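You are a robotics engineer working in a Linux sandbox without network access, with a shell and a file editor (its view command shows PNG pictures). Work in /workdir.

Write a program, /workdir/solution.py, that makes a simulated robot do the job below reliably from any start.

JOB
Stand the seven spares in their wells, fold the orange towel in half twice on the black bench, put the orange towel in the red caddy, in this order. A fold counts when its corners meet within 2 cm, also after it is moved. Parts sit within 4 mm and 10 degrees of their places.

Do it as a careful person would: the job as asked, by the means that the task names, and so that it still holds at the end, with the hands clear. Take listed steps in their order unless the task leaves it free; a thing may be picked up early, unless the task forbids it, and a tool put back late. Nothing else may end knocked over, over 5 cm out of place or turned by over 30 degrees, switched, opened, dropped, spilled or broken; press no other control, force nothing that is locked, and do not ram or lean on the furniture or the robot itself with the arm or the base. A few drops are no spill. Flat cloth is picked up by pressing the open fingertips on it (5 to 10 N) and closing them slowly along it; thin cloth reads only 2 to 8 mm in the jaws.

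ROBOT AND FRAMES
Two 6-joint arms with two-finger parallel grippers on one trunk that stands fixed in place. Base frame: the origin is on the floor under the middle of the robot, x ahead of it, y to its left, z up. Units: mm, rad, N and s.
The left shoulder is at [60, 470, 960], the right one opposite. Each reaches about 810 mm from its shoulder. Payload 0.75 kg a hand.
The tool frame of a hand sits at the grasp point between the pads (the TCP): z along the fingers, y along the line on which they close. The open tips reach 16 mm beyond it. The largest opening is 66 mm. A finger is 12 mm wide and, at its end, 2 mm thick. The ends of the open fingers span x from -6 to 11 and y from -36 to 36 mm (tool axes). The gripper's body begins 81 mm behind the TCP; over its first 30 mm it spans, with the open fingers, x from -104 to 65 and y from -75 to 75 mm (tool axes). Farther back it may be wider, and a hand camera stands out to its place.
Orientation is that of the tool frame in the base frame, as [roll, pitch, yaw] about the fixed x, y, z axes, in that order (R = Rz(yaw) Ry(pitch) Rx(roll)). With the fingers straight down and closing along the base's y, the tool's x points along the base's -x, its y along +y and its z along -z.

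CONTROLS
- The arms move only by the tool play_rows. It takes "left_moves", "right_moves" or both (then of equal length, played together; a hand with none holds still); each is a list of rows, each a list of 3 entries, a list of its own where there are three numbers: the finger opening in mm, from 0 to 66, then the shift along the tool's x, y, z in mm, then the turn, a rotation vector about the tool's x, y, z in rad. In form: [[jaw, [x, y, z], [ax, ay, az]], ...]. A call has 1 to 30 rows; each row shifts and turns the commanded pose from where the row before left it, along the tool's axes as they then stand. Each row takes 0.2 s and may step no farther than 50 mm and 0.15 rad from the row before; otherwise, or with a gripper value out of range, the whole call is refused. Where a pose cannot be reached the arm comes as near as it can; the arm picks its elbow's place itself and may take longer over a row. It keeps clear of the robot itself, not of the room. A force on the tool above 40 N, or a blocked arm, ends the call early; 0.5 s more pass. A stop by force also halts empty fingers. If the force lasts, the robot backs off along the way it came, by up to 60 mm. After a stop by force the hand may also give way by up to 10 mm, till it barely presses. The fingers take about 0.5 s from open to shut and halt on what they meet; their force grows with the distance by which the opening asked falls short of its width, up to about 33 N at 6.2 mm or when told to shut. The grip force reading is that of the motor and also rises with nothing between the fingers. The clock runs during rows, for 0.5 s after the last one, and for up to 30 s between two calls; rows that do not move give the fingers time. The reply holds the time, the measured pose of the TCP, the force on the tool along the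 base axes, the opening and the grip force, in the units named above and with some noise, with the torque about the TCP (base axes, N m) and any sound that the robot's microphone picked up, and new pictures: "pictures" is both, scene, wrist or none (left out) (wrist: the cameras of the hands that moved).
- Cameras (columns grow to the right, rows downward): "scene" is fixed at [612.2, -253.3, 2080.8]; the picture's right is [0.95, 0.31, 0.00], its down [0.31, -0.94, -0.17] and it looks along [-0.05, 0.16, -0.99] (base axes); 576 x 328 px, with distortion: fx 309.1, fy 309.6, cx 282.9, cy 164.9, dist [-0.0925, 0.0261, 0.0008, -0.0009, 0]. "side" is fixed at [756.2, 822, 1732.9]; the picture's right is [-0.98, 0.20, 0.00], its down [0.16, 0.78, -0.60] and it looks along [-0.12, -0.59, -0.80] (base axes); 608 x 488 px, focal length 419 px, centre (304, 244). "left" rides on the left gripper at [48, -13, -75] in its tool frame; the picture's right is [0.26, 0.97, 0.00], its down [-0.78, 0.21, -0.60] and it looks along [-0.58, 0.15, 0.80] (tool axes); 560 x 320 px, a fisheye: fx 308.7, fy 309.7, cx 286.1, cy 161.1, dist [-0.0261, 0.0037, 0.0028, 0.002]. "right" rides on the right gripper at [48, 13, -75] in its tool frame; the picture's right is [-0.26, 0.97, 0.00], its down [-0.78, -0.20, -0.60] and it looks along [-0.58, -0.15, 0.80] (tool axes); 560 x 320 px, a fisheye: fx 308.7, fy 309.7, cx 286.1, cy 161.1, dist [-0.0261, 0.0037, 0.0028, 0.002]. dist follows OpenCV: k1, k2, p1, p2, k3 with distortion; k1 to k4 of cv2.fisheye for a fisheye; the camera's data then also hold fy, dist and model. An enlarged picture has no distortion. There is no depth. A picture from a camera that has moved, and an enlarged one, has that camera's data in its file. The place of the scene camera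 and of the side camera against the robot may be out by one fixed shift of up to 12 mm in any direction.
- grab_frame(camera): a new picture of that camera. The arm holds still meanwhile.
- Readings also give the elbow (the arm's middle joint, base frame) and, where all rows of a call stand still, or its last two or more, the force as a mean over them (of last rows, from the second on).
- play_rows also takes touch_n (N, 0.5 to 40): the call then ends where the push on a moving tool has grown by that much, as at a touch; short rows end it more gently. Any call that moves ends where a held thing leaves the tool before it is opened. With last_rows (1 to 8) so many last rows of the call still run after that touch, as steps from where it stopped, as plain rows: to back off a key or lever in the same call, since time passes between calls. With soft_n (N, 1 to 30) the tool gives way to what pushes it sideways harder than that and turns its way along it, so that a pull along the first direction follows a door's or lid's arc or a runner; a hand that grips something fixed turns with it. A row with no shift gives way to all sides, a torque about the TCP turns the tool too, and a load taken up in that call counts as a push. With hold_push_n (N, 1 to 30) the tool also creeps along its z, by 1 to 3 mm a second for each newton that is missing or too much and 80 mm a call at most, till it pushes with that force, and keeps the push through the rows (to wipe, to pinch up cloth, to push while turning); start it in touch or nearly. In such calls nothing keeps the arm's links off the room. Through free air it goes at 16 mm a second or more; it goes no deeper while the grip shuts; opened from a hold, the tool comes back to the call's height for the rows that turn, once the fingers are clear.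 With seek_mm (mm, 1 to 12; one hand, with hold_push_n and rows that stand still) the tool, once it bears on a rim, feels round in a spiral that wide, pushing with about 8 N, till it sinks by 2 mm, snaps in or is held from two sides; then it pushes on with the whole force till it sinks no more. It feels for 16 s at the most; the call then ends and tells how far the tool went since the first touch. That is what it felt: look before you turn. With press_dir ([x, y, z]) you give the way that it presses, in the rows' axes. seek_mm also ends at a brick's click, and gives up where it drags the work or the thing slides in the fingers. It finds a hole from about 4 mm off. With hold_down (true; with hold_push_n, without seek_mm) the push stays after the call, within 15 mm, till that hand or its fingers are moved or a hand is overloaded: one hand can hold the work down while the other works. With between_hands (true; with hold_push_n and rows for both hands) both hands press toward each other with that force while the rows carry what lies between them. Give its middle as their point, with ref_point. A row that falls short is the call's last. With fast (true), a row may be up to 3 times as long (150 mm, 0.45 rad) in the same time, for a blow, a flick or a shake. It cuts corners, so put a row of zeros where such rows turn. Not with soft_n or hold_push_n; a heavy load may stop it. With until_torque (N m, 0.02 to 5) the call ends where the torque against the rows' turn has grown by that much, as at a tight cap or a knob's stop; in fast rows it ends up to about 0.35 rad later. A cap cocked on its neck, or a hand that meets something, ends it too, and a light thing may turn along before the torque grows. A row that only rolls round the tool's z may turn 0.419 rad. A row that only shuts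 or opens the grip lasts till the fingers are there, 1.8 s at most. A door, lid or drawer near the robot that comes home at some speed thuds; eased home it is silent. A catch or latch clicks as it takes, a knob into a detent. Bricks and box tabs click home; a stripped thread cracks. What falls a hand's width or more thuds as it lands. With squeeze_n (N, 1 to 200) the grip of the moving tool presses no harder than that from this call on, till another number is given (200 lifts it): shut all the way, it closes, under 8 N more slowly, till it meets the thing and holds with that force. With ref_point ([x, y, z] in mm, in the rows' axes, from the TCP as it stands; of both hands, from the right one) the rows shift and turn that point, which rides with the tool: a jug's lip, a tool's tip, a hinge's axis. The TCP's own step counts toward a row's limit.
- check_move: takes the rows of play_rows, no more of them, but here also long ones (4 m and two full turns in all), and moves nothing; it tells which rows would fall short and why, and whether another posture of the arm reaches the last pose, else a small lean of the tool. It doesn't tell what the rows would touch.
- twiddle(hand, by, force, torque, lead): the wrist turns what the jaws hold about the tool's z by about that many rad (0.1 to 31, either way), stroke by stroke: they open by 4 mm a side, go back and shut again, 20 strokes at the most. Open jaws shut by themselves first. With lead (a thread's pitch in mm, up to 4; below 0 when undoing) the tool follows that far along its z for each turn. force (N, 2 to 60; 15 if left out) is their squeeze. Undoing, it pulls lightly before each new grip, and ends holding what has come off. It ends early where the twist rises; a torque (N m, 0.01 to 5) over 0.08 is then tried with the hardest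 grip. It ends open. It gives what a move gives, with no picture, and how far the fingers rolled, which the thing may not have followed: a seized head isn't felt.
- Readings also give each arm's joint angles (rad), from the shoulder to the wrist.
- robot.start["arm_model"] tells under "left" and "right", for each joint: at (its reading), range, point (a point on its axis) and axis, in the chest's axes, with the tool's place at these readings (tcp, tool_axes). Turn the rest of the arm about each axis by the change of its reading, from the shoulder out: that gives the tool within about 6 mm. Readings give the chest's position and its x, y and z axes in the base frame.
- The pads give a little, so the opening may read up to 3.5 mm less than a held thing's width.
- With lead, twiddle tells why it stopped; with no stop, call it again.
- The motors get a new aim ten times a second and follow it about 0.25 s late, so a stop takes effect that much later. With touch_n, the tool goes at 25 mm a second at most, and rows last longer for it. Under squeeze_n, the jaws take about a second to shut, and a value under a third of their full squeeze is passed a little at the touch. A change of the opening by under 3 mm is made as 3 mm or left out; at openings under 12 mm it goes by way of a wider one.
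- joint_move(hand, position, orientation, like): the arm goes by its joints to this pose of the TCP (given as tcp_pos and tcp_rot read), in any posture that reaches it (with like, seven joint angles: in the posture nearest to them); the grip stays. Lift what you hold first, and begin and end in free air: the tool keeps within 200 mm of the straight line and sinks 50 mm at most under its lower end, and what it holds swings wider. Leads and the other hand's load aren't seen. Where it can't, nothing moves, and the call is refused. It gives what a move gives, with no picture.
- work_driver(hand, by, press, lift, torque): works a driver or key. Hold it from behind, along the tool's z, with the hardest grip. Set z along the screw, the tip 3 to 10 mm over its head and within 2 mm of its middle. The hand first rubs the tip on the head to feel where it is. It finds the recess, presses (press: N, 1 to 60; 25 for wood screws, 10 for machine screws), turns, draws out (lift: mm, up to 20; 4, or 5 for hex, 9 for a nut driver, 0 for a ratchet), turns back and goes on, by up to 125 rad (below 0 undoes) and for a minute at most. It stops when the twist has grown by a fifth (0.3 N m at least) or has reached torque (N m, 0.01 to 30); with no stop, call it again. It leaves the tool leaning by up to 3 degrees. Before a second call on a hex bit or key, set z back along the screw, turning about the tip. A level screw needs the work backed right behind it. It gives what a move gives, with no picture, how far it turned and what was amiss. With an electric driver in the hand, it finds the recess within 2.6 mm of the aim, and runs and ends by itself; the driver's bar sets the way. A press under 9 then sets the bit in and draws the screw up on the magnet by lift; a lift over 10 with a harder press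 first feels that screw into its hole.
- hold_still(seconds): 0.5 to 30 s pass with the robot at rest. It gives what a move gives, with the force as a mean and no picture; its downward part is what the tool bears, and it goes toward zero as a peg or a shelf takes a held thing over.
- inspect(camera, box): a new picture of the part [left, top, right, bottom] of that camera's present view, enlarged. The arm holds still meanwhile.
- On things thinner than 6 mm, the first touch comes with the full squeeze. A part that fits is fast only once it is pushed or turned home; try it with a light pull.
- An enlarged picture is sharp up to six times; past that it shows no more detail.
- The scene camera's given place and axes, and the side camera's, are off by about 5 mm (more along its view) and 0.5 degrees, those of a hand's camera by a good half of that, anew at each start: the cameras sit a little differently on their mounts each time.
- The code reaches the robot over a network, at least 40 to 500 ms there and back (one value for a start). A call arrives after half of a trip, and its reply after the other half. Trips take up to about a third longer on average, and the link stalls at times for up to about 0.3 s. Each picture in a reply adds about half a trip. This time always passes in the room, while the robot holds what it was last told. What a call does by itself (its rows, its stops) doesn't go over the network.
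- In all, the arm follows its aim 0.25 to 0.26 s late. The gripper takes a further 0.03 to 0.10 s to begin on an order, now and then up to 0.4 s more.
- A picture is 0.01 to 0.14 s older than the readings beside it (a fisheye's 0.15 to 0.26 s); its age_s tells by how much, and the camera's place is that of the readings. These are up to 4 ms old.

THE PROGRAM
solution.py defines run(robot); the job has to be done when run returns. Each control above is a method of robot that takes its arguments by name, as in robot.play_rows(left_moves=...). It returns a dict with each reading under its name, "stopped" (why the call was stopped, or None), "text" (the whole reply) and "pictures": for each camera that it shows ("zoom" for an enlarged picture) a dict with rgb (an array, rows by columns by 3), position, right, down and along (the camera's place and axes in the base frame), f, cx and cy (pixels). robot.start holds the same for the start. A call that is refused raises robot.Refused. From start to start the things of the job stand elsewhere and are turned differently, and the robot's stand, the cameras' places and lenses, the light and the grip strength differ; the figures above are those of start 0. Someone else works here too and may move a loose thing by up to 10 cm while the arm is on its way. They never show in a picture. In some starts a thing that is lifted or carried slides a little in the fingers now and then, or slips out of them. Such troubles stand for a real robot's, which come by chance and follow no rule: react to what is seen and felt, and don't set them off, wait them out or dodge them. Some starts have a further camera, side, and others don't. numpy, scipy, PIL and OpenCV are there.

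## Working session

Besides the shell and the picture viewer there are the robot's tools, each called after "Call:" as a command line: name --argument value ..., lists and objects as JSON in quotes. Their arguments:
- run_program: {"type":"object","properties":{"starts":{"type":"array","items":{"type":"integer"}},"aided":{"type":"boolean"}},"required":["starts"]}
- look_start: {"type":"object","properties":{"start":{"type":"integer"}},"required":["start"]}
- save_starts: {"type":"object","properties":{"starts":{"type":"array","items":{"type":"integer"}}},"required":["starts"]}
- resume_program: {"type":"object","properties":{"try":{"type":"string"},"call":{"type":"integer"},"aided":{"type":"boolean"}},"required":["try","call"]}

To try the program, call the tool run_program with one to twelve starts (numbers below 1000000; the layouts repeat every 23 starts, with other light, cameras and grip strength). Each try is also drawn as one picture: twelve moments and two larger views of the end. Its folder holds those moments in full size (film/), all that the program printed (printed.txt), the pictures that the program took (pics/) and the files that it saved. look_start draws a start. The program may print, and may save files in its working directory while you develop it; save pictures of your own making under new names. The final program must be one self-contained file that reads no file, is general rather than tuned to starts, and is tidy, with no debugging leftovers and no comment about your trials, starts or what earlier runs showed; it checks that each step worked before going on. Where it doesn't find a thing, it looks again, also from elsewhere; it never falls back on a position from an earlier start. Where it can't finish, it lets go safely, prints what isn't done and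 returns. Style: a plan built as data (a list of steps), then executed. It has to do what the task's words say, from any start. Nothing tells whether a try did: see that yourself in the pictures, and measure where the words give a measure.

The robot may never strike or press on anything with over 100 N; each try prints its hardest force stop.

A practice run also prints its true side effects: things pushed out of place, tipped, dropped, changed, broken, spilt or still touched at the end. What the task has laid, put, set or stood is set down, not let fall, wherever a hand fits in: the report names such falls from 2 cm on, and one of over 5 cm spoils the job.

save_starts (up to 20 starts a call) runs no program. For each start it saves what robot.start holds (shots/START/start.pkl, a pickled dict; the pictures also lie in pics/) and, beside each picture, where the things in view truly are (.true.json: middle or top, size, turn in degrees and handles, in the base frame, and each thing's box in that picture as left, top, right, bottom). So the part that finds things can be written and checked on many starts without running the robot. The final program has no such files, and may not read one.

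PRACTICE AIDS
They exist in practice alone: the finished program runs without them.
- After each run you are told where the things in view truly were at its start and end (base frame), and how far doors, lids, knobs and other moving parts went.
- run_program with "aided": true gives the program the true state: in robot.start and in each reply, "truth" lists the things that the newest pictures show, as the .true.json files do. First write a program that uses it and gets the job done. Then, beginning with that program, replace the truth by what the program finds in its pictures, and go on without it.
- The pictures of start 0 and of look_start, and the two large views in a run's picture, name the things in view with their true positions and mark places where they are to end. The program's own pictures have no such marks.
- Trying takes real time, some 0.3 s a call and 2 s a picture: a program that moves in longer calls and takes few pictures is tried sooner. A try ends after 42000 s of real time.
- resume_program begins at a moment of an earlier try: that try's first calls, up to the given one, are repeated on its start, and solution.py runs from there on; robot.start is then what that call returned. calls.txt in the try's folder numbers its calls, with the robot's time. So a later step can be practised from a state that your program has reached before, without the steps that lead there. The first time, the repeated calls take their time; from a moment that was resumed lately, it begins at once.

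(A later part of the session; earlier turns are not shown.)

```bash
cd /workdir && cat src/70_rig.py src/80_scene.py
```

```text
# ---------------------------------------------------------------- moving and looking

HANDS = ("left", "right")
OPEN = 66.0
FINGERS_DOWN = np.diag([-1.0, 1.0, -1.0])


class Unfinished(Exception):
    """A step can't be completed."""


class Mishap(Exception):
    """A move went otherwise than planned; the step may be tried again after a new look."""


def hand_axes(facing, lean=(0.0, 0.0, 0.0)):
    """Fingers down with the camera looking along the heading facing, then leaned so that the tips swing along lean."""
    return turn(np.cross(lean, UP)) @ about_z(facing) @ FINGERS_DOWN


class Arm:
    """One arm's state. Poses are true ones, save aim, which is the pose last commanded."""

    def __init__(self, name, link, survey):
        self.name, self.link, self.survey = name, link, survey
        self.jaw, self.aim, self.trim = OPEN, None, np.zeros(6)
        self.least_width = None  # the opening under which what it holds is lost
        self.sag = np.array([0.011, 0.055, 0.009])
        self.doubt = np.diag([0, 0, 0, 0, 0, 0, 0.003, 0.015, 0.002]) ** 2

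    def read(self, reply):
        self.read_pose = Pose(reply[self.name + "_tcp_pos"],
                              Rotation.from_euler("xyz", reply[self.name + "_tcp_rot"]).as_matrix())
        self.q = self.link.inverse(self.read_pose)
        self.width = reply[self.name + "_width"]
        self.force = np.array(reply.get(self.name + "_mean force", reply[self.name + "_contact_force"]))

    @property
    def offsets(self):
        return self.survey["joints", self.name]

    @property
    def pose(self):
        return self.link.forward(self.q + self.offsets).shifted(self.survey["base", self.name])

    def joints_for(self, pose):
        """What the joints read when the tool truly stands at this pose."""
        return self.link.inverse(pose.shifted(-self.survey["base", self.name])) - self.offsets

    def loads(self, q):
        """How far each of the sag's terms lets the joints hang below their command."""
        loads = np.zeros((6, 3))
        loads[1, :2] = 1.0, length((self.link.chain(q)[1][4] - self.link.shoulder)[:2]) / 1000 - 0.4
        loads[2, 2] = math.sin(q[1] + q[2])
        return loads

    def stiction(self, q):
        """By how much each joint trails its command, in rad; the shoulder's friction grows with its load."""
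        return np.array([4, max(11 + 30 * self.loads(q)[1, 1], 6), 5, 1.5, 1.5, 3.5]) / 1000

    def droop(self, q):
        return self.loads(q) @ self.sag

    def command(self, pose):
        q = self.joints_for(pose)
        return q - self.droop(q)

    @property
    def goal(self):
        """The true pose that the present command asks for."""
        q = self.link.inverse(self.aim) - self.trim
        return self.link.forward(q + self.droop(q) + self.offsets).shifted(self.survey["base", self.name])

    def row(self, q, jaw):
        """The row that takes the command to these joint angles and this opening; None keeps either as it is."""
        step = np.zeros(6) if q is None else (self.aim.inverse() * self.link.forward(q)).minus(Pose())
        step /= max(1, length(step[:3]) / 49, length(step[3:]) / 0.145)
        self.aim = self.aim * Pose().nudged(step)
        if jaw is not None:
            self.jaw, self.least_width = float(np.clip(jaw, 0, OPEN)), None
        return [self.jaw, np.round(step[:3], 4).tolist(), np.round(step[3:], 6).tolist()]

    def forget_aim(self):
        """Guesses the command from the readings, after the robot has changed it by itself."""
        self.aim, self.trim = self.link.forward(self.q - self.droop(self.q)), np.zeros(6)
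        self.doubt = block_diag(np.diag([12, 12, 12, 0.025, 0.025, 0.025]) ** 2, self.doubt[6:, 6:])

    def forget_depth(self, way):
        """Guesses from the readings how far the robot has moved the command along this way in order to press."""
        self.aim = self.aim.shifted(way * ((self.pose.p - self.goal.p) @ way))
        self.doubt[:3, :3] += np.outer(way, way) * 8 ** 2 + np.eye(3)

    def learn_aim(self):
        """With the hand at rest in free air, corrects the command and the sag by the readings."""
        q = self.link.inverse(self.aim) - self.trim
        jacobian = self.link.jacobian(q)
        slope = np.column_stack([np.eye(6), jacobian @ self.loads(q)])
        noise = jacobian * (0.004 + 0.5 * (self.stiction(q) - np.abs(self.trim)))
        gain = self.doubt @ slope.T @ np.linalg.inv(slope @ self.doubt @ slope.T + noise @ noise.T)
        step = gain @ jacobian @ (self.q - q - self.droop(q))
        self.aim, self.sag = self.aim.nudged(step[:6]), self.sag + step[6:]
        self.doubt = self.doubt - gain @ slope @ self.doubt

    def bearing_down(self, force):
        """The options under which the hand keeps pushing straight down."""
        return {"hold_push_n": force, "press_dir": (-self.aim.R[2]).tolist()}

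    def ease(self, *poses):
        return min(self.link.ease(pose) for pose in poses)

    def radius(self, points):
        return np.linalg.norm((np.asarray(points) - self.link.shoulder)[..., :2], axis=-1)

    def outward(self, point):
        return unit(at_height(np.asarray(point) - self.link.shoulder, 0))

    def polar(self, pose):
        """A pose as bearing, radius and height round the waist, with the hand's lean and spin against that bearing."""
        away = pose.p - self.link.shoulder
        R = about_z(-heading(away)) @ pose.R
        axis = np.cross(-UP, R[:, 2])
        swing = unit(axis) * math.atan2(length(axis), -R[2, 2])
        return np.array([heading(away), length(away[:2]), pose.p[2], swing[0], swing[1],
                         heading(-(turn(-swing) @ R)[:, 0])])

    def from_polar(self, polar):
        bearing, radius, z, swing_x, swing_y, spin = polar
        return Pose(at_height(self.link.shoulder + radius * level(bearing), z),
                    about_z(bearing) @ turn([swing_x, swing_y, 0]) @ about_z(spin) @ FINGERS_DOWN)

    def line_to(self, *stops):
        poses = [self.goal, *stops]

        def path(s):
            leg = min(int(s * len(stops)), len(stops) - 1)
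            return poses[leg].toward(poses[leg + 1], s * len(stops) - leg)
        return path

    def swing_to(self, *stops):
        polars = np.array([self.polar(pose) for pose in (self.goal, *stops)])
        return lambda s: self.from_polar([np.interp(s * len(stops), range(len(polars)), part) for part in polars.T])

    def raised(self, pose, by):
        """The pose lifted, and drawn in as far as the arm's reach asks."""
        pose = pose.shifted(UP * by)
        wrist = pose.p - self.link.hand * pose.R[:, 2] - self.link.shoulder
        excess = length(wrist[:2]) - math.sqrt((self.link.span - 10) ** 2 - wrist[2] ** 2)
        return pose.shifted(-max(excess, 0) * unit(at_height(wrist, 0)))

    def rest_pose(self):
        """Folded over the robot's own stand, out of the overhead camera's way."""
        return self.from_polar([-math.copysign(1.45, self.link.shoulder[1]), 230, self.link.shoulder[2] + 70, 0, 0, 0])


class Rig:
    """The robot's controls, in calibrated terms."""

    def __init__(self, robot):
        self.robot, start = robot, robot.start
        links = {hand: Linkage(start["arm_model"][hand], start["chest position"]) for hand in HANDS}
        self.survey = Survey(links)
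        self.arms = [Arm(hand, links[hand], self.survey) for hand in HANDS]
        self.lenses = {name: View(picture) for name, picture in start["pictures"].items()}
        self.read(start)
        for arm in self.arms:
            arm.forget_aim()
            arm.mount = arm.read_pose.inverse() * self.lenses[arm.name].pose

    def read(self, reply):
        self.reply = reply
        for arm in self.arms:
            arm.read(reply)

    def play(self, commands, jaws=None, **options):
        """Plays lists of joint commands, one list per arm, with a list of openings for all."""
        first, count = 0, len(next(iter(commands.values())))
        jaws = [None] * count if jaws is None else jaws
        while first < count:
            part = slice(first, first + 30)
            moves = {arm.name + "_moves": list(map(arm.row, joints[part], jaws[part])) for arm, joints in commands.items()}
            self.read(self.robot.play_rows(**moves, **options))
            stopped = self.reply["stopped"]
            if "hold_push_n" not in options and any(length(arm.goal.p - arm.pose.p) > 50 for arm in commands):
                stopped = stopped or "the arm did not follow"
            if stopped:
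                note("STOPPED", stopped[:90], [arm.width for arm in commands])
            for arm in commands:
                if stopped or "out of reach" in self.reply["text"]:
                    arm.forget_aim()
                elif "hold_push_n" in options:
                    arm.forget_depth(arm.aim.R @ options.get("press_dir", UP))
            for arm in commands:
                if arm.least_width and arm.width < arm.least_width:
                    arm.least_width = None
                    raise Mishap(f"the {arm.name} hand lost its hold")
            if stopped and "held thing" not in stopped:
                raise Mishap(stopped)
            first += int(re.search(r"row (\d+)", stopped + " row 30")[1]) if stopped else 30

    def follow(self, paths, speed=200.0, rest=1, touching=False, **options):
        """Moves arms together along paths, each a function from 0..1 to true poses, easing in and out."""
        marks = np.linspace(0, 1, 41)
        cost = np.full(40, 1e-6)
        for path in paths.values():
            poses = [path(s) for s in marks]
            steps = np.array([b.minus(a) for a, b in zip(poses, poses[1:])])
            cost = np.maximum.reduce([cost, np.linalg.norm(steps[:, :3], axis=1) / (0.2 * speed),
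                                      np.linalg.norm(steps[:, 3:], axis=1) / min(0.125, speed / 1000)])
        total = np.append(0, np.cumsum(cost))
        count = int(math.ceil(total[-1])) + 2
        pace = np.minimum(1, np.minimum(np.arange(count) + 1, count - np.arange(count)) / 3)
        stations = np.interp(np.cumsum(pace) / pace.sum() * total[-1], total, marks)
        commands = {}
        for arm, path in paths.items():
            before, commands[arm] = arm.command(path(0)), []
            for s in stations:
                q = arm.command(path(s))
                slack = arm.stiction(q)
                arm.trim, before = np.clip(arm.trim + 300 * slack * (q - before), -slack, slack), q
                commands[arm].append(q + arm.trim)
            commands[arm] += commands[arm][-1:] * rest
        self.play(commands, **options)
        if not touching:
            for arm in paths:
                arm.learn_aim()

    def line(self, arm, pose, speed=120.0, **options):
        self.follow({arm: arm.line_to(pose)}, speed, **options)

    def lines(self, routes, speed=90.0, **options):
        self.follow({arm: arm.line_to(*poses) for arm, poses in routes.items()}, speed, **options)

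    def swing(self, arm, pose, speed=210.0, **options):
        self.follow({arm: arm.swing_to(pose)}, speed, **options)

    def settle(self, goals, within=1.5, tries=4):
        """Corrects the commands till each arm stands at its goal."""
        for _ in range(tries):
            errors = {arm: goal.minus(arm.pose) for arm, goal in goals.items()}
            paths = {arm: arm.line_to(arm.goal.nudged(0.8 * error)) for arm, error in errors.items()
                     if length(error * [1, 1, 0.5, 40, 40, 40]) > within}
            if not paths:
                return
            self.follow(paths, 60.0)

    def grip(self, arms, jaw, rows=3, **options):
        self.play({arm: [None] * rows for arm in arms}, [jaw] * rows, **options)

    def press(self, arm, force, rows):
        """Lets the hand creep straight down till it pushes with this force."""
        self.play({arm: [None] * rows}, **arm.bearing_down(force))

    def park(self, *arms):
        """Draws arms up and in, then round to their rest."""
        paths = {}
        for arm in arms:
            rest = arm.rest_pose()
            if length(arm.pose.p - rest.p) > 40:
                paths[arm] = arm.swing_to(arm.from_polar([arm.polar(arm.goal)[0], *arm.polar(rest)[1:]]), rest)
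        if paths:
            self.follow(paths, 210.0, rest=0)

    def calibrated(self, view, arm):
        """Gives a picture its camera's true pose and, for a hand's camera, the fingers' shade."""
        view.source = (arm.name, arm.q, arm.mount) if arm else ("scene", None, self.lenses["scene"].pose)
        self.survey.refresh(view)
        if arm:
            view.hidden = finger_shade(view, arm.pose.inverse() * view.pose, arm.width, 2.5)
        return view

    def look(self, arm=None):
        """A new picture from an arm's camera, or from the overhead one."""
        name = arm.name if arm else "scene"
        reply = self.robot.grab_frame(camera=name)
        return self.with_pose(View(reply["pictures"][name]), arm)

    def with_pose(self, view, arm):
        if arm:
            arm.q = arm.link.inverse(view.pose * arm.mount.inverse())
        return self.calibrated(view, arm)

    def enlarged(self, middle, half, arm=None):
        name = arm.name if arm else "scene"
        size = self.lenses[name].size
        middle = np.clip(middle, 0, size)
        box = np.concatenate([np.maximum(middle - half, 0), np.minimum(middle + half, size)])
        reply = self.robot.inspect(camera=name, box=[int(round(v)) for v in box])
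        return self.with_pose(View(reply["pictures"]["zoom"]), arm)

    def lens(self, arm=None):
        """A camera's whole view from where it now stands, to reckon with; its picture is an old one."""
        return self.calibrated(copy.copy(self.lenses[arm.name if arm else "scene"]), arm)

    def zoom(self, points, arm=None, margin=15.0):
        """An enlarged picture that takes in these points."""
        wide = self.lens(arm)
        pixels = wide.pixels(np.atleast_2d(points))
        pad = margin * wide.focal[0] / length(np.mean(np.atleast_2d(points), axis=0) - wide.pose.p)
        half = np.maximum(np.ptp(pixels, axis=0) / 2 + pad, wide.size / 12)
        return self.enlarged((pixels.min(axis=0) + pixels.max(axis=0)) / 2, half, arm)

    def overview(self, points):
        """A sharp overhead picture of these points, stitched from enlarged tiles."""
        wide = self.lens()
        pixels = np.clip(wide.pixels(points), 0, wide.size)
        half, rim = wide.size / [12, 8.6], 5
        counts = np.ceil((np.ptp(pixels, axis=0) + 1) / (2 * (half - rim)))
        low = (pixels.min(axis=0) + pixels.max(axis=0)) / 2 - counts * (half - rim)
        tiles = np.unique((pixels - low) // (2 * (half - rim)), axis=0)
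        return stitched([self.enlarged(low + (2 * tile + 1) * (half - rim), half) for tile in tiles])


# ---------------------------------------------------------------- the workplace

class Workplace:
    """What is known of the bench and the things on it."""

    def __init__(self, robot):
        self.rig = Rig(robot)
        self.survey, self.arms = self.rig.survey, self.rig.arms
        self.stand = Outline.rectangle(Pose(), 2 * (self.arms[0].link.shoulder + STAND)[:2] + [0, 110])
        self.caddy_key = self.top = self.towel = self.roughness = None
        self.spares, self.seated = {}, set()
        self.verified = set()  # the spares that were told from the others from close by
        self.misses, self.bad_spots = [], []
        self.hop = self.held = self.as_taken = None
        self.attempt, self.dice = 0, np.random.default_rng(0)
        self.pinch_trim = collections.Counter()  # how far beyond the towel's middle line each hand aims
        self.halved_ends = 0  # how many of the towel's ends a lone hand has halved
        self.hem = self.lower_end = None  # from the top layer's end to its stripe; where the lower layers end

    @property
    def bench(self):
        return self.survey.bench

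    @property
    def caddy(self):
        return self.survey.landmark(self.caddy_key)

    @property
    def one_handed(self):
        return len(self.arms) == 1

    def dither(self, size):
        """Nothing at a step's first try, and something of about this size at later ones, so that they differ."""
        return self.dice.uniform(-size, size) * min(self.attempt, 3)


def caddy_corners(pose):
    return pose(np.column_stack([CORNER_SIGNS * CADDY_HALF, np.full(4, CADDY_RIM / 2)]))


def find_caddy(work):
    """Finds the caddy, and by it the bench's height, from overhead."""
    rig = work.rig
    for _ in range(3):
        rig.park(*rig.arms)
        for rough in spot_caddy(rig.look())[:3]:
            view = rig.zoom(caddy_corners(rough), margin=30)
            ray = np.append(unit(rough.p - view.pose.p), np.zeros(3))
            fit = fit_caddy(view, rough, np.column_stack([loose(6, 6, 0, 0.01, 0.03), 40 * ray]))
            if fit.score > 0.45 - 0.02 * len(work.seated):
                work.caddy_key = work.survey.new_landmark(fit.pose)
                work.survey.add(work.caddy_key, fit)
                return
    raise Unfinished("the red caddy was not found")


def check_caddy(work):
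    """Looks from overhead whether the caddy is still in its place, and finds it anew if not."""
    work.rig.park(*work.rig.arms)
    fit = Fit(work.rig.zoom(caddy_corners(work.caddy), margin=30), caddy_edges, work.caddy, loose(3, 3, spin=0.01))
    if fit.score < 0.25 or fit.strain > 1.5:
        note("caddy moved", fit.score, fit.strain)
        find_caddy(work)


def find_bench(work):
    """Finds the bench's top, which arms reach it, and the towel on it."""
    work.top = spot_bench(work.rig.look(), work.caddy, work.stand)
    work.arms = [arm for arm in work.rig.arms if work.top.depth(arm.link.shoulder) > -600]
    find_towel(work)


def find_towel(work):
    """Finds the towel's outline from overhead, and how wrinkled it is where."""
    rig = work.rig
    for _ in range(3):
        rig.park(*rig.arms)
        work.top = Outline([at_height(corner, work.bench) for corner in work.top.corners])
        rough = spot_towel(rig.look(), work.top)
        if rough:
            view = rig.zoom(rough.corners, margin=60)
            work.towel = towel = spot_towel(view, work.top) or rough
            work.roughness = lambda points: roughness(view, towel, points)
            tag(what="towel", corners=towel.corners)
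            note("towel", towel.corners[:, :2].ravel(), towel.length, towel.widths, towel.misfit)
            return view
    raise Unfinished("the orange towel was not found")


def sight_caddy(work, view):
    """Fits the caddy in a picture and, where that works, improves the calibration by it."""
    fit = fit_caddy(view, work.caddy, work.survey.freedom(view, work.caddy.p, work.caddy_key))
    good = fit.score > 0.45 - 0.02 * len(work.seated) and fit.share > 0.12 and fit.strain < 6
    note("caddy", view.source[0], fit.score, fit.share, fit.strain, good)
    if good:
        work.survey.add(work.caddy_key, fit)
    return good


def aimed(arm, eye, target, roll=0.0):
    """The tool pose that puts the hand's camera at eye with the target showing between the fingertips."""
    sight = arm.mount.R @ unit([0.0, -0.2, 1.0])
    wanted = unit(target - eye)
    R = hand_axes(heading(wanted))
    axis = np.cross(R @ sight, wanted)
    R = turn(wanted * roll) @ turn(unit(axis) * math.asin(length(axis))) @ R
    return Pose(eye - R @ arm.mount.p, R)


def calibration_pose(work, arm, target, steepest):
    """The reachable view of a target that tells most about the arm, or else the one that looks down most steeply."""
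    survey, bearing = work.survey, heading(target - arm.link.shoulder)
    best = (-np.inf, None)
    for swing, radius, height, roll in itertools.product(
            (-0.9, -0.45, 0, 0.45, 0.9), (220, 330, 440, 540), (230, 320, 410), (-0.7, 0, 0.7)):
        eye = at_height(arm.link.shoulder + radius * level(bearing + swing), work.bench + height)
        pose = aimed(arm, eye, target, roll)
        steepness = height / length(target - eye)
        if arm.ease(pose) < 0.1 or steepness < 0.38 or not in_free_air(work, arm, pose):
            continue
        slope = survey.slope((arm.name, arm.link.inverse(pose), arm.mount), eye)[:, :survey.blocks["mount", "scene"].start]
        spread = slope @ survey.spread[:slope.shape[1], :slope.shape[1]] @ slope.T
        gain = np.linalg.slogdet(spread + survey.JITTER)[1] - length(target - eye) / 500
        best = max(best, (min(steepness, 0.85) - abs(roll) - abs(swing) if steepest else gain, pose), key=lambda b: b[0])
    return best[1]


def in_free_air(work, arm, pose):
    """Whether a hand at this pose is well clear of the bench's things, the robot's stand and the other arm's rest."""
    others = [other.rest_pose().p for other in work.rig.arms if other is not arm]
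    over_stand = pose.p[0] < 260 and abs(pose.p[1]) < 700
    return (pose.p[2] > work.bench + (200 if over_stand else 145) and length((pose.p - others[0])[:2]) > 330
            and length((pose.p - arm.link.shoulder)[:2]) > 200)


def calibrate(work, arm, count=6):
    """Looks at the caddy from several sides to learn the arm's joint offsets and its camera's mount."""
    rig, views, good = work.rig, [], 0
    while good < count and len(views) < count + 4:
        target = work.caddy([0, 60 - 7 * len(views), RACK_TOP])
        with contextlib.suppress(Mishap):
            rig.swing(arm, calibration_pose(work, arm, target, steepest=not views), rest=2)
        far = length(arm.pose.p - target) > 400
        views.append(rig.zoom(caddy_corners(work.caddy), arm, 40 if good else 90) if far else rig.look(arm))
        good += sight_caddy(work, views[-1])
    if sum(sight_caddy(work, work.survey.withdraw(view)) for view in views) < 4:
        raise Mishap(f"the {arm.name} hand's camera can't make out the caddy")


def calibrate_arms(work):
    check_caddy(work)
    for arm in sorted(work.arms, key=lambda arm: arm.radius(work.caddy.p)):
        calibrate(work, arm)
        work.rig.park(arm)
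```

```bash
cd /workdir && cat src/00_head.py src/10_geometry.py src/50_kinematics.py; cat mk.sh w.sh m.sh; cat dev/x_base.py
```

```text
"""Stands seven spares in their wells, folds the towel in half twice and puts it in the caddy.

The steps are listed in PLAN, at the end of this file. Units are mm, rad and N, in the robot's base frame.
"""
import collections
import contextlib
import copy
import functools
import itertools
import math
import re

import cv2
import numpy as np
from scipy import ndimage
from scipy.linalg import block_diag
from scipy.optimize import linear_sum_assignment
from scipy.spatial.transform import Rotation

# ---------------------------------------------------------------- geometry

UP = np.array([0.0, 0.0, 1.0])


def turn(vector):
    """Rotation matrix of a rotation vector."""
    return cv2.Rodrigues(np.asarray(vector, float))[0]


def turn_of(matrix):
    """Rotation vector of a rotation matrix."""
    return Rotation.from_matrix(matrix).as_rotvec()


def about_z(angle):
    c, s = math.cos(angle), math.sin(angle)
    return np.array([[c, -s, 0.0], [s, c, 0.0], [0.0, 0.0, 1.0]])


def unit(v):
    v = np.asarray(v, float)
    return v / (np.linalg.norm(v, axis=-1, keepdims=True) + 1e-12)


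def length(v):
    return float(np.linalg.norm(v))


def wrap(angle, period=2 * math.pi):
    return (angle + period / 2) % period - period / 2


def heading(v):
    return math.atan2(v[1], v[0])


def level(angle):
    """Horizontal unit vector with this heading."""
    return np.array([math.cos(angle), math.sin(angle), 0.0])


def at_height(point, z):
    return np.array([point[0], point[1], z], float)


class Pose:
    """A rigid transform: position p in mm and rotation matrix R."""

    def __init__(self, p=(0, 0, 0), R=None):
        self.p = np.array(p, float)
        self.R = np.eye(3) if R is None else np.array(R, float)

    def __mul__(self, other):
        return Pose(self.R @ other.p + self.p, self.R @ other.R)

    def __call__(self, points):
        return np.asarray(points, float) @ self.R.T + self.p

    def inverse(self):
        return Pose(-self.R.T @ self.p, self.R.T)

    def shifted(self, by):
        return Pose(self.p + by, self.R)

    def nudged(self, six):
        """Shifted by six[:3] and turned about its own origin by six[3:], in the outer axes."""
        return Pose(self.p + six[:3], turn(six[3:]) @ self.R)

    def minus(self, other):
        """The nudge that takes the other pose to this one."""
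        return np.concatenate([self.p - other.p, turn_of(self.R @ other.R.T)])

    def toward(self, other, part):
        return self.nudged(other.minus(self) * part)


class View:
    """A picture with its lens and the pose of its camera."""

    def __init__(self, picture):
        self.rgb = np.ascontiguousarray(picture["rgb"])
        axes = np.column_stack([picture["right"], picture["down"], picture["along"]])
        self.pose = Pose(picture["position"], Rotation.from_matrix(axes).as_matrix())
        self.focal = np.array([picture["f"], picture.get("fy", picture["f"])], float)
        self.centre = np.array([picture["cx"], picture["cy"]], float) - 0.5
        self.model = picture.get("model")
        self.dist = np.array(picture.get("dist", np.zeros(5)), float)
        self.size = np.array(self.rgb.shape[1::-1])
        self.known = {}

    def lens(self, local):
        """Pixels of points given in the camera's axes."""
        x, y, z = np.moveaxis(np.asarray(local, float), -1, 0)
        k = self.dist
        if self.model == "fisheye":
            r = np.hypot(x, y) + 1e-9
            angle = np.arctan2(r, z)
            a2 = np.minimum(angle, 1.6) ** 2
            scale = angle * (1 + a2 * (k[0] + a2 * (k[1] + a2 * (k[2] + a2 * k[3])))) / r
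            u, v = x * scale, y * scale
        else:
            z = np.maximum(z, 1e-3)
            u, v = x / z, y / z
            if self.model:
                r2 = np.minimum(u * u + v * v, 4.0)
                scale = 1 + r2 * (k[0] + r2 * (k[1] + r2 * k[4]))
                u, v = (u * scale + 2 * k[2] * u * v + k[3] * (r2 + 2 * u * u),
                        v * scale + k[2] * (r2 + 2 * v * v) + 2 * k[3] * u * v)
        return np.stack([u, v], -1) * self.focal + self.centre

    def pixels(self, points):
        return self.lens((np.asarray(points, float) - self.pose.p) @ self.pose.R)

    def rays(self, pixels):
        flat = ((np.asarray(pixels, float) - self.centre) / self.focal).reshape(-1, 1, 2)
        if self.model == "fisheye":
            flat = cv2.fisheye.undistortPoints(flat, np.eye(3), self.dist[:4])
        elif self.model:
            flat = cv2.undistortPoints(flat, np.eye(3), self.dist)
        local = np.column_stack([flat.reshape(-1, 2), np.ones(len(flat))])
        return unit(local @ self.pose.R.T).reshape(np.shape(pixels)[:-1] + (3,))

    def on_plane(self, pixels, z):
        """Where the rays through these pixels meet the level plane at height z."""
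        rays = self.rays(pixels)
        return self.pose.p + rays * ((z - self.pose.p[2]) / rays[..., 2:])

    def holds(self, pixels, margin=0):
        return np.all((pixels >= margin) & (pixels <= self.size - 1 - margin), axis=-1)


def per_view(function):
    """Keeps with a picture what the function makes of it."""
    @functools.wraps(function)
    def remembered(view, *arguments):
        key = (function.__name__, *arguments)
        if key not in view.known:
            view.known[key] = function(view, *arguments)
        return view.known[key]
    return remembered


def stitched(views):
    """One picture out of several enlarged ones from a camera that stands still."""
    whole = copy.copy(views[0])
    whole.focal = np.mean([view.focal for view in views], axis=0)
    corners = np.array([(corner - view.centre) / view.focal for view in views for corner in (0, view.size - 1)])
    whole.centre = -corners.min(axis=0) * whole.focal
    whole.size = np.ceil(np.ptp(corners, axis=0) * whole.focal).astype(int)
    total = np.zeros((*whole.size[::-1], 4), np.float32)
    for view in views:
        scale = whole.focal / view.focal
        weight = np.outer(*[np.minimum(np.arange(n), np.arange(n)[::-1]) for n in view.size[::-1]]) ** 2.0
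        layer = np.dstack([view.rgb * weight[..., None], weight]).astype(np.float32)
        total += cv2.warpAffine(layer, np.column_stack([np.diag(scale), whole.centre - scale * view.centre]),
                                tuple(whole.size.tolist()))
    covered = total[..., 3:] > 0
    whole.rgb = np.where(covered, total[..., :3] / np.maximum(total[..., 3:], 1e-9), 0).round().astype(np.uint8)
    whole.hidden = cv2.dilate((~covered).astype(np.uint8), np.ones((13, 13)))
    return whole


def sample(image, pixels):
    """Bilinear samples of an image at a 2-D array of pixels."""
    pixels = np.asarray(pixels, np.float32)
    return cv2.remap(image, pixels[..., 0], pixels[..., 1], cv2.INTER_LINEAR, borderMode=cv2.BORDER_REPLICATE)


# ---------------------------------------------------------------- arm kinematics

class Linkage:
    """The geometry of one arm: waist, shoulder, elbow and a three-axis wrist."""

    def __init__(self, model, chest):
        joints = [i for i, (low, high) in enumerate(model["range"]) if high > low]
        undo, points, axes = Pose(chest), [], []
        for i in joints:
            point, axis = np.array(model["point"][i]), unit(model["axis"][i])
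            points.append(undo(point))
            axes.append(np.round(undo.R @ axis))
            back = turn(-axis * model["at"][i])
            undo = undo * Pose(point - back @ point, back)
        self.points = np.array(points)
        self.signs, self.axes = np.sum(axes, axis=1), np.abs(axes)
        self.limits = np.sort(np.array(model["range"])[joints] * self.signs[:, None])
        self.tcp = undo(model["tcp"])
        self.shoulder = self.points[1]
        self.upper = self.points[2] - self.points[1]
        self.fore = length(self.points[4] - self.points[2])
        self.hand = length(self.tcp - self.points[4])
        self.span = length(self.upper) + self.fore

    def chain(self, q):
        """The tool's pose, and each joint's place and axis, at these joint angles."""
        pose, points, axes = Pose(), [], []
        for point, axis, angle in zip(self.points, self.axes, q):
            points.append(pose(point))
            axes.append(pose.R @ axis)
            R = turn(axis * angle)
            pose = pose * Pose(point - R @ point, R)
        return pose * Pose(self.tcp), np.array(points), np.array(axes)

    def forward(self, q):
        return self.chain(q)[0]

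    def jacobian(self, q, point=None):
        pose, points, axes = self.chain(q)
        return np.vstack([np.cross(axes, (pose.p if point is None else point) - points).T, axes.T])

    def inverse(self, pose):
        """Joint angles for a tool pose, with the elbow up and the wrist bent downward."""
        wrist = pose.p - self.hand * pose.R[:, 2] - self.shoulder
        upper, slant = length(self.upper), math.atan2(self.upper[0], self.upper[2])
        far = float(np.clip(length(wrist), 60.0, self.span - 2))
        bend = math.acos((far ** 2 - upper ** 2 - self.fore ** 2) / (2 * upper * self.fore))
        lift = math.atan2(self.fore * math.sin(bend), upper + self.fore * math.cos(bend))
        waist, elbow = heading(wrist), bend + slant
        shoulder = math.atan2(length(wrist[:2]), wrist[2]) - lift - slant
        W = (about_z(waist) @ turn([0, shoulder + elbow, 0])).T @ pose.R
        return np.array([waist, shoulder, elbow, math.atan2(W[1, 2], W[0, 2]),
                         math.acos(np.clip(W[2, 2], -1, 1)), math.atan2(W[2, 1], -W[2, 0])])

    def ease(self, pose):
        """How far the pose is from the limits of the arm, in rad; negative where it can't be held well."""
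        q = self.inverse(pose)
        stretch = (self.span - 8 - length(pose.p - self.hand * pose.R[:, 2] - self.shoulder)) / 100
        return float(min(np.min(q - self.limits[:, 0]) - 0.12, np.min(self.limits[:, 1] - q) - 0.12,
                         q[4] - 0.2, 1.9 - abs(q[3]), stretch))


#!/bin/bash
cd /workdir; cat src/*.py > /tmp/all.py; python3 dev/lint.py /tmp/all.py || { echo "def run(robot): pass" > solution.py; exit 1; }
cat src/*.py dev/x_base.py dev/$1 > solution.py; echo "$2" >> solution.py; python3 -m py_compile solution.py
#!/bin/bash
# w.sh N pattern width : notes and shown pictures of the last N runs
cd /workdir; a=""; for d in $(ls -d runs/* | sort | tail -$1); do n=$(basename $d | cut -d_ -f1); a="$a $n:${d##*start}:0:999"; echo "== $n"; grep -E "${2:-TRUE|MISHAP|turned|pinched|CHECK|Error|reach}" $d/notes.txt | sed 's/  */ /g' | cut -c1-130; done; python3 dev/sh3.py $a show ${3:-266}
#!/bin/bash
# m.sh N pattern : notes of the last N runs
for d in $(ls -d /workdir/runs/* | tail -$1); do echo "== $(basename $d)"; sed 's/  */ /g' $d/notes.txt | grep -E "${2:-.}" | cut -c1-${3:-150}; done
import pickle, time, os
LOG=[]
class Rec:
    def __init__(s,robot):
        s.r=robot; s.start=robot.start; s.last=robot.start; s.Refused=robot.Refused
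        LOG.append(('start',{},s.strip(robot.start)))
    def strip(s,d):
        o=dict(d); o['pictures']={c:{k:(cv2.imencode('.png',v[...,::-1])[1] if k=='rgb' else v) for k,v in p.items()} for c,p in (d.get('pictures') or {}).items()}
        return o
    def __getattr__(s,n):
        f=getattr(s.r,n)
        def g(**k):
            t=time.time(); d=f(**k); o=s.strip(d); o['wall']=time.time()-t; LOG.append((n,k,o))
            if 'left_tcp_pos' in d: s.last=d
            return d
        return g
def save(): pickle.dump(LOG,open('log.pkl','wb'))
def tag(**k): LOG[-1][2].update(k)
def rpose(d,h): return Pose(d[h+'_tcp_pos'],Rotation.from_euler('xyz',d[h+'_tcp_rot']).as_matrix())
def xtool(yaw,tilt=0,side=0):
    return about_z(yaw)@turn([side,0,0])@turn([0,-tilt,0])@np.diag([-1.,1,-1])
def xrows(a,b,jaw,step=40,astep=0.12):
    w=turn_of(a.R.T@b.R)
    n=int(max(1,np.ceil(length(b.p-a.p)/step),np.ceil(length(w)/astep)))
    out=[];R=a.R
    for i in range(n):
        out.append([float(jaw),(R.T@(b.p-a.p)/n).tolist(),(w/n).tolist()]); R=R@turn(w/n)
    return out
class X:
    def __init__(s,r,h): s.r=r; s.h=h; s.c=rpose(r.last,h); s.jaw=66
    def go(s,T,still=2,step=40,**k):
        rows=xrows(s.c,T,s.jaw,step)+[[s.jaw,[0,0,0],[0,0,0]]]*still
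        while len(rows)>30: s.r.play_rows(**{s.h+'_moves':rows[:30]}); rows=rows[30:]
        d=s.r.play_rows(**{s.h+'_moves':rows},**k); s.c=T; tag(cmd=(s.h,T.p,T.R)); return d
    def jm(s,T):
        d=s.r.joint_move(hand=s.h,position=T.p.tolist(),orientation=Rotation.from_matrix(T.R).as_euler('xyz').tolist()); s.c=T; tag(cmd=(s.h,T.p,T.R)); return d
def xzoom(r,cam,view,P,rad):
    px=view.pixels(np.array(P,float)); h=rad*view.focal[0]/length(np.array(P)-view.pose.p)
    b=[px[0]-h,px[1]-h,px[0]+h,px[1]+h]
    b=[int(round(np.clip(v,0,m))) for v,m in zip(b,list(view.size)*2)]
    try: return r.inspect(camera=cam,box=b)
    except r.Refused as e: print('refused',b,e)
def truths(d): return {t['name']+('T' if 'top' in t else ''):t for t in d.get('truth',[])}
import warnings; warnings.filterwarnings("ignore",message="Gimbal")
def fmt(a):
    if isinstance(a,Pose): return fmt(a.p)+fmt(np.degrees(Rotation.from_matrix(a.R).as_euler('xyz')))
    if isinstance(a,(float,np.floating)): return '%.2f'%a
    if isinstance(a,np.ndarray): return np.array2string(a,precision=1,suppress_small=True,max_line_width=200).replace('\n','')
    if isinstance(a,(list,tuple)): return '('+' '.join(fmt(x) for x in a)+')'
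    return str(a)
def note(*a):
    n=sum(1 for x in LOG if x[0] not in('start','check_move'))
    NOTES.append('[%d] '%n+' '.join(fmt(x) for x in a))
NOTES=[]
def save():
    pickle.dump(LOG,open('log.pkl','wb')); open('notes.txt','w').write('\n'.join(NOTES)+'\n')
TN={'grease pot':'grease pot','descaler bottle':'small descaler bottle','thermostat carton':'yellow thermostat carton','drain valve':'drain valve','anode rod':'anode rod','sealant stick':'sealant stick','lamp carton':'blue lamp carton'}
def tspare(T,n):
    t=T[TN[n]]; return Pose(t['centre'][:2]+[t['foot_top_z'][0]],about_z(np.radians(t['yaw']+90)))
_wp=Rig.with_pose
def _wp2(self,view,arm):
    v=_wp(self,view,arm); tag(vpose=(v.pose.p,v.pose.R),arm=arm and arm.name,tool=arm and (arm.pose.p,arm.pose.R),width=arm and arm.width,bench=self.survey.bench if 'bench' in self.survey.blocks else None); return v
Rig.with_pose=_wp2
import types,io
class _P(pickle.Pickler):
    def persistent_id(s,o):
        if isinstance(o,Rec): return 'ROBOT'
        if isinstance(o,(type,types.FunctionType)) and globals().get(o.__name__) is o: return o.__name__
def ncalls(): return BASE[0]+sum(1 for x in LOG if x[0] not in('start','check_move'))
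BASE=[0]
def checkpoint(w,label=''):
    n=ncalls()
    with open(f'ck{n}.pkl','wb') as f: _P(f).dump(w)
    note('CHECKPOINT',n,label)
def restore(r,run,n):
    class U(pickle.Unpickler):
        def persistent_load(s,i): return r if i=='ROBOT' else globals()[i]
    w=U(open(f'/workdir/runs/{run}/ck{n}.pkl','rb')).load(); BASE[0]=n
    for k,v in vars(Workplace(types.SimpleNamespace(start=start_of(run)))).items(): vars(w).setdefault(k,v)
    return w
def start_of(run):
    d=dict(pickle.load(open('/workdir/shots/0/start.pkl','rb'))); return d
def note(*a): NOTES.append('[%d] '%ncalls()+' '.join(fmt(x) for x in a))
def show(w,p,rad=100):
    if globals().get('SHOW') and 'side' in w.rig.lenses: xzoom(w.rig.robot,'side',w.rig.lenses['side'],p,rad); tag(what='show')
_ft=find_towel
def find_towel(w):
    v=_ft(w); globals().get('SHOW')==2 and tag(what='show'); t=truths(LOG[-1][2]).get('orange towel')
    if t and (t['lies_open']<.94 or len(w.seated)==7):
        c=np.array(t['own_corners']); note('TRUE',(c-[0,0,w.bench]).astype(int).tolist(),t['lies_open'],'gaps',[round(length((c[i]-c[j])[:2])) for i,j in((0,1),(2,3),(1,2),(0,3),(0,2),(1,3))])
    return v
def peek(w,arm,rad=70):
    if globals().get('SHOW'):
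        show(w,arm.pose(UP*16),rad); tr(w,arm); w.rig.look(arm); tag(what='show')
def tr(w,arm=None):
    t=truths(LOG[-1][2]).get('orange towel')
    if t and arm: note('true in tool',arm.pose.inverse()(t['own_corners']).round().astype(int).tolist(),arm.width)
    elif t:
        c=np.array(t['own_corners']); note('true',(c-[0,0,w.bench]).astype(int).tolist(),t['lies_open'],'gaps',[round(length((c[i]-c[j])[:2])) for i,j in((0,1),(2,3),(1,2),(0,3),(0,2),(1,3))])
def variant(*V):
    f='/workdir/dev/counter'; i=int(open(f).read()); open(f,'w').write(str(i+1)); globals().update(V[i%len(V)]); note('VARIANT',V[i%len(V)])
def by_clock(table):
    """pick the run dir whose checkpoint matches the resumed state"""
    def f(robot):
        import glob
        for d in sorted(glob.glob('/workdir/runs/%s_*'%table[0])):
            for l in open(d+'/notes.txt').read().split('STEP ')[table[1]:table[1]+1]:
                m=re.search(r'CHECKPOINT (\d+)',l)
                if m and d.endswith('start%d'%table[2][int(open('/workdir/dev/counter').read())%len(table[2])]):
                    i=int(open('/workdir/dev/counter').read()); open('/workdir/dev/counter','w').write(str(i+1))
                    note('RESUMED',d,m[1]); return os.path.basename(d),int(m[1]),table[1]
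    return f

_ss=sight_spare
def sight_spare(work,arm,name,reach):
    pose=work.spares[name]; best=_ss(work,arm,name,reach)
    tag(what="sight", name=name, fit=best and (best.pose.p, best.pose.R))
    note("sight", name, best and (best.likeness, best.share, work.spares[name].minus(pose) * [1, 1, 1, 57, 57, 57]))
    return best
def match(*cands):
    """cands: (run dir, call, plan index); picks the one whose checkpoint has the resumed state's readings"""
    def f(robot):
        def miss(c):
            w=restore(Rec(robot),c[0],c[1]); LOG.pop(); return abs(w.rig.reply['clock']-robot.start['clock'])
        c=min(cands,key=miss); print('RESUMED',c,round(miss(c))); return c
    return f
```

```bash
cd /workdir && cat dev/st.py && python3 dev/st.py 124 125; cat dev/hw.py; cat dev/ckl.py; sed -n '575,625p' runs/129_start322/calls.txt | cut -c1-100 | head -8; grep CHECK runs/129_start322/notes.txt runs/130_start319/notes.txt; head -3 runs/129_start322/calls.txt
```

```text
"""st.py first last : corner offsets (inward, aside) of corners 0,3,2 against the bottom corner 1, per TRUE line"""
import sys,glob,re,numpy as np
for d in sorted(glob.glob('/workdir/runs/*')):
    n=int(d.split('/')[-1][:3])
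    if not int(sys.argv[1])<=n<=int(sys.argv[-1]): continue
    try: T=open(d+'/notes.txt').read()
    except: continue
    out=[]
    for m in re.finditer(r'towel \[([^\]]*)\].*\n.*TRUE (.*\)\)) (0\.\d+)|STEP (sq|put)',T):
        if m[4]: out.append(m[4]); continue
        if float(m[3])>.35: continue
        o=np.array(m[1].split(),float).reshape(4,2); c=np.array(re.findall(r'-?\d+',m[2]),float).reshape(4,3)
        al=o[2]+o[3]-o[0]-o[1]; al/=np.linalg.norm(al); ac=np.array([al[1],-al[0]]); v=o.mean(0)-c[1,:2]
        M=np.array([al*np.sign(al@v),ac*np.sign(ac@v)]).T
        r=(c[[0,3,2],:2]-c[1,:2])@M; D=np.linalg.norm(c[:,None]-c,axis=2).max(); P=np.linalg.norm(c[:,None,:2]-c[:,:2],axis=2).max()
        s='%d,%d,%d/%d,%d,%d z%d P%d D%d'%(*np.round(r.T.ravel()),np.ptp(c[:,2]),round(P),round(D))
        if s not in out: out.append(s)
    if any('/' in s for s in out): print(d.split('/')[-1],' | '.join(out))
from lib import *
D=pickle.load(open('halves.pkl','rb'))
def meas(view,corners,inward):
    near,far=corners; aside=unit(far-near); aside=unit(aside-aside@inward*inward)
    sides=[cloth_side(view,*l,2*CLOTH,25) for l in end_borders(corners+8*inward,inward,40)[:2]]
    if None in sides: return np.full(4,np.nan)
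    a,b=np.mean(sides,axis=1); W=(b-a)@aside
    corner=near+(a-near)@aside*aside
    (e,s),(e2,s2),(e3,s3)=[border_and_stripe(view,corner+k*aside,inward,aside,2*CLOTH) for k in(-8,10,50)]
    return W,s2-e,s3-s2,s-e
R=[]
for b,O in D.items():
    for o in O:
        t=otruth(o)['orange towel']; c=np.array(t['own_corners']); v=lview(o); T=Outline(o['corners']); row=[]
        if t['lies_open']>.9: continue
        for ij,inward in(([0,1],T.along),([3,2],-T.along)):
            lo,hi=c[ij] if int(b[:3])>=131 and not b.startswith('142') else c[ij[::-1]]
            row+=[(hi-lo)@T.across,(hi-lo)@inward,*meas(v,T.corners[ij],inward)]
        R.append(row)
        if int(b[:3])>=int(sys.argv[1]) or max(abs(row[0]),abs(row[6]))>11: print(b,np.round(row).astype(int))
R=np.array(R).reshape(-1,6); k=(abs(R[:,0])<11)&(abs(R[:,1])<5)
for n,x in(('2W-|d|',2*R[k,2]-abs(R[k,0])),('hem',R[k,3]-np.maximum(R[k,1],0)),('slope',R[k,4])): print(n,np.nanpercentile(x,[0,5,25,50,75,95,100]),np.isnan(x).sum(),len(x))
from lib import *
import types
def ckload(run,n):
    G=globals()
    class U(pickle.Unpickler):
        def persistent_load(s,i): return None if i=='ROBOT' else G[i]
    return U(open(f'/workdir/runs/{run}/ck{n}.pkl','rb')).load()
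575 970.1 s inspect
576 971.9 s play_rows
577 973.0 s play_rows
578 973.3 s grab_frame
579 973.8 s inspect
580 975.6 s play_rows
581 976.8 s play_rows
582 977.0 s grab_frame
runs/129_start322/notes.txt:[37] CHECKPOINT 37 fresh
runs/130_start319/notes.txt:[23] CHECKPOINT 23 fresh
1 3.9 s play_rows
2 4.2 s grab_frame
3 6.6 s inspect
```

```bash
cd /workdir && ls runs/125_start322 runs/125_start323; cat runs/125_start323/printed.txt | head -20; python3 dev/st.py 100 123 | cut -c1-220 | tail -50; wc -l runs/129_start322/calls.txt runs/130_start319/calls.txt; tail -3 runs/129_start322/notes.txt runs/130_start319/notes.txt; cat dev/fin.py
```

```text
runs/125_start322:
calls.txt
film
film.png
pics
printed.txt
solution.py

runs/125_start323:
calls.txt
film
film.png
pics
printed.txt
solution.py
The job is done.
108_start274 -16,3,2/11,-3,-1 z17 P23 D27
109_start274 1,18,28/-5,-14,2 z33 P28 D43
111_start274 1,3,14/-13,-1,-2 z35 P17 D39
112_start274 3,-8,9/-15,-27,-22 z12 P28 D28
113_start1056 13,-1,29/-18,-17,-22 z13 P36 D39 | sq | 13,8,31/-17,-17,-25 z12 P39 D41 | 13,8,30/-18,-17,-25 z13 P39 D41 | 13,9,30/-18,-16,-25 z13 P39 D41 | put | 13,9,30/-18,-16,-26 z13 P39 D41 | 14,5,30/-10,-12,-16 z16 
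113_start136 1,0,7/-6,-13,-5 z21 P13 D23 | sq | put | -3,-4,1/-3,-9,2 z19 P12 D19
113_start159 9,-13,9/-9,-12,-13 z32 P22 D35 | sq | 9,-10,9/-9,-9,-14 z33 P20 D37 | 13,-4,8/-10,-10,-18 z26 P19 D32 | 13,-4,9/-10,-11,-18 z28 P20 D34 | 13,-4,9/-10,-13,-18 z29 P20 D35 | 13,-4,9/-9,-13,-17 z30 P19 D35 | 13
116_start136 3,0,12/-7,-12,-7 z21 P14 D25 | sq
117_start136 1,9,20/-5,-12,-10 z18 P22 D29 | sq
118_start136 1,10,20/-6,-13,-10 z18 P22 D29 | sq | 10,13,19/-4,-13,-11 z18 P22 D28 | 10,12,19/-4,-14,-11 z18 P22 D28 | 8,10,17/-5,-14,-13 z18 P21 D28 | put | 5,8,20/-5,-12,-9 z19 P22 D29 | sq | 5,8,20/-6,-12,-9 z19 P22 D
119_start1056 3,-11,5/-8,-2,-5 z17 P17 D18 | sq | 4,-6,6/-9,-2,-6 z17 P13 D19 | put | 0,-14,3/-6,3,0 z17 P17 D20 | sq
119_start1148 -19,-10,-5/-7,-11,3 z18 P20 D23 | sq | -14,-9,-5/-6,-13,4 z17 P17 D24 | put | -20,-12,-9/-3,-7,13 z17 P21 D23 | sq
119_start136 10,-11,10/-17,-3,-8 z28 P25 D35 | sq | 10,-11,10/-17,-3,-8 z27 P25 D35 | 12,-5,13/-20,-5,-11 z25 P23 D33 | 8,-7,9/-19,-7,-11 z25 P21 D31 | 8,-6,8/-19,-6,-10 z25 P21 D31 | 9,-4,8/-20,-7,-10 z25 P22 D31 | 12,-
119_start159 16,-16,12/-18,-10,-12 z19 P33 D34 | sq | 16,-17,12/-19,-11,-12 z19 P33 D34 | 15,-18,10/-16,-9,-11 z20 P34 D34 | 13,-19,10/-16,-9,-11 z20 P34 D36 | 14,-19,11/-17,-10,-12 z20 P34 D36 | 11,-19,8/-17,-11,-12 z21
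119_start274 12,-14,8/-15,-12,-12 z18 P26 D26 | sq | 12,-12,8/-15,-11,-12 z18 P24 D25 | 5,-3,2/-15,-11,-12 z22 P16 D25 | 4,-7,0/-16,-12,-12 z22 P16 D25 | put | 9,-11,4/-13,-7,-6 z22 P21 D27 | sq
119_start44 4,-19,2/-11,-23,-19 z18 P30 D30 | sq | 4,-20,1/-12,-23,-20 z18 P30 D30 | 4,-20,-1/-11,-24,-21 z14 P31 D31 | 4,-22,0/-11,-22,-21 z15 P31 D31 | put | 4,-22,-1/-11,-22,-21 z15 P31 D31 | -54,-80,-63/6,-3,-3 z12 P
122_start159 85,-42,135/64,91,108 z5 P177 D177
123_start159 15,-16,8/-19,-18,-16 z17 P31 D34
  624 runs/129_start322/calls.txt
  613 runs/130_start319/calls.txt
 1237 total
"""fin.py run [step] : plan views of the towel at the end"""
from lib import *
ims=[];lab=[]
for s in starts(int(sys.argv[1])):
    L=load(sys.argv[1],s); O=[o for n,nm,k,o in numbered(L) if o.get('what')=='towel']
    o=O[-1]; v=lview(o); c=np.array(o['corners']); m=c.mean(0)+UP*16; t=otruth(o).get('orange towel')
    T=truths(L); p=Plan(Pose(m,tcaddy(T).R),(125,90),0.65); im=np.ascontiguousarray(p.of(v,v.rgb.astype(np.float32)).astype(np.uint8)[...,::-1])
    for q,col in zip(t['own_corners'],((255,0,0),(0,0,0),(0,255,0),(255,0,255))):
        ray=np.array(q)+(o['bench'] or 0)*0-v.pose.p
    ims.append(im); lab.append(str(s))
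mont(ims,4,'/workdir/view/a.png',labels=lab)tail: option used in invalid context -- 3
```

```bash
cd /workdir && python3 dev/st.py 85 107 | grep -v -E "start(274|21|44|136|159|1056|1148) " | awk -F'|' '{n=split($1,a," "); printf "%s  first: %s %s %s %s  last:", a[1],a[2],a[3],a[4],a[5]; for(i=NF;i>0;i--) if ($i ~ /P/) {print $i; break}}' | cut -c1-150 | tail -60
```

```text
085_start158  first: 3,0,14/-1,-5,-3 z36 P15 D39  last: 2,-9,8/-1,-6,-4 z16 P17 D19
086_start158  first: 3,0,14/-1,-5,-3 z36 P15 D39  last: 0,-9,6/-2,-7,-4 z17 P16 D19
087_start251  first: 0,4,12/-3,2,3 z17 P14 D21  last: -1,0,6/-2,4,6 z18 P11 D20 
087_start257  first: 1,-5,6/-3,-7,-6 z18 P10 D20  last: -1,-7,4/4,4,4 z19 P10 D20 
087_start259  first: 2,-9,8/-5,-7,-8 z16 P17 D20  last: 2,-8,8/-1,0,-1 z21 P16 D23
087_start261  first: 0,-1,4/-8,-9,-8 z17 P9 D19  last: -4,-5,0/-1,-6,-1 z18 P8 D18 
087_start262  first: 5,-8,8/-8,-5,-3 z17 P16 D19  last: 2,-5,10/-1,0,2 z18 P15 D21 
087_start263  first: -3,-1,4/-3,-5,0 z18 P8 D18  last: -6,1,10/3,0,3 z18 P16 D21 
087_start264  first: 2,-13,4/-5,-6,-9 z16 P17 D19  last: 1,-10,6/0,1,-1 z19 P17 D20
087_start265  first: 3,-15,5/-4,0,4 z18 P21 D22  last: 4,-16,1/0,4,8 z18 P20 D22 
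090_start267  first: -5,1,4/20,12,-1 z11 P23 D23  last: -3,5,9/23,13,-1 z9 P26 D26 
090_start271  first: 0,-9,1/13,27,0 z14 P29 D31  last: -1,-13,-1/16,28,5 z12 P30 D33 
090_start275  first: 2,-5,9/20,39,7 z16 P39 D42  last: -3,-10,4/26,48,13 z15 P49 D51 
090_start277  first: 1,-10,2/17,27,1 z12 P29 D31  last: 0,-13,1/22,32,4 z12 P34 D36 
093_start278  first: 2,0,11/-9,-12,-10 z17 P15 D23  last: -1,-5,7/-6,-9,-8 z18 P12 D21 
093_start279  first: 2,-3,11/-5,-4,-3 z18 P14 D21  last: 0,-2,11/-1,3,4 z19 P13 D22 
093_start280  first: 1,-2,8/-3,-6,-3 z21 P11 D23  last: 0,-5,7/-1,-2,4 z21 P13 D22 
093_start281  first: 1,-2,8/-4,-2,-4 z17 P10 D19  last: -2,-7,3/1,4,5 z18 P11 D19 
093_start282  first: 3,-6,10/-5,-4,-6 z19 P16 D22  last: 0,-12,4/-2,4,1 z19 P16 D19 
093_start283  first: 2,-1,12/-4,-10,-8 z16 P14 D21  last: 0,-1,8/0,-6,-3 z17 P10 D19 
093_start284  first: 1,-9,3/-4,-5,-7 z17 P12 D19  last: 0,-10,1/1,0,-2 z18 P11 D18 
093_start285  first: 3,-7,8/-6,-2,-4 z17 P15 D19  last: -2,-8,4/1,5,4 z17 P13 D18 
093_start286  first: 2,-5,8/-4,-4,-5 z18 P13 D20  last: 1,-3,7/-1,0,0 z18 P10 D19 
093_start287  first: 1,-12,5/-4,-3,-5 z17 P17 D18  last: 1,-14,3/-2,3,0 z18 P18 D21 
```

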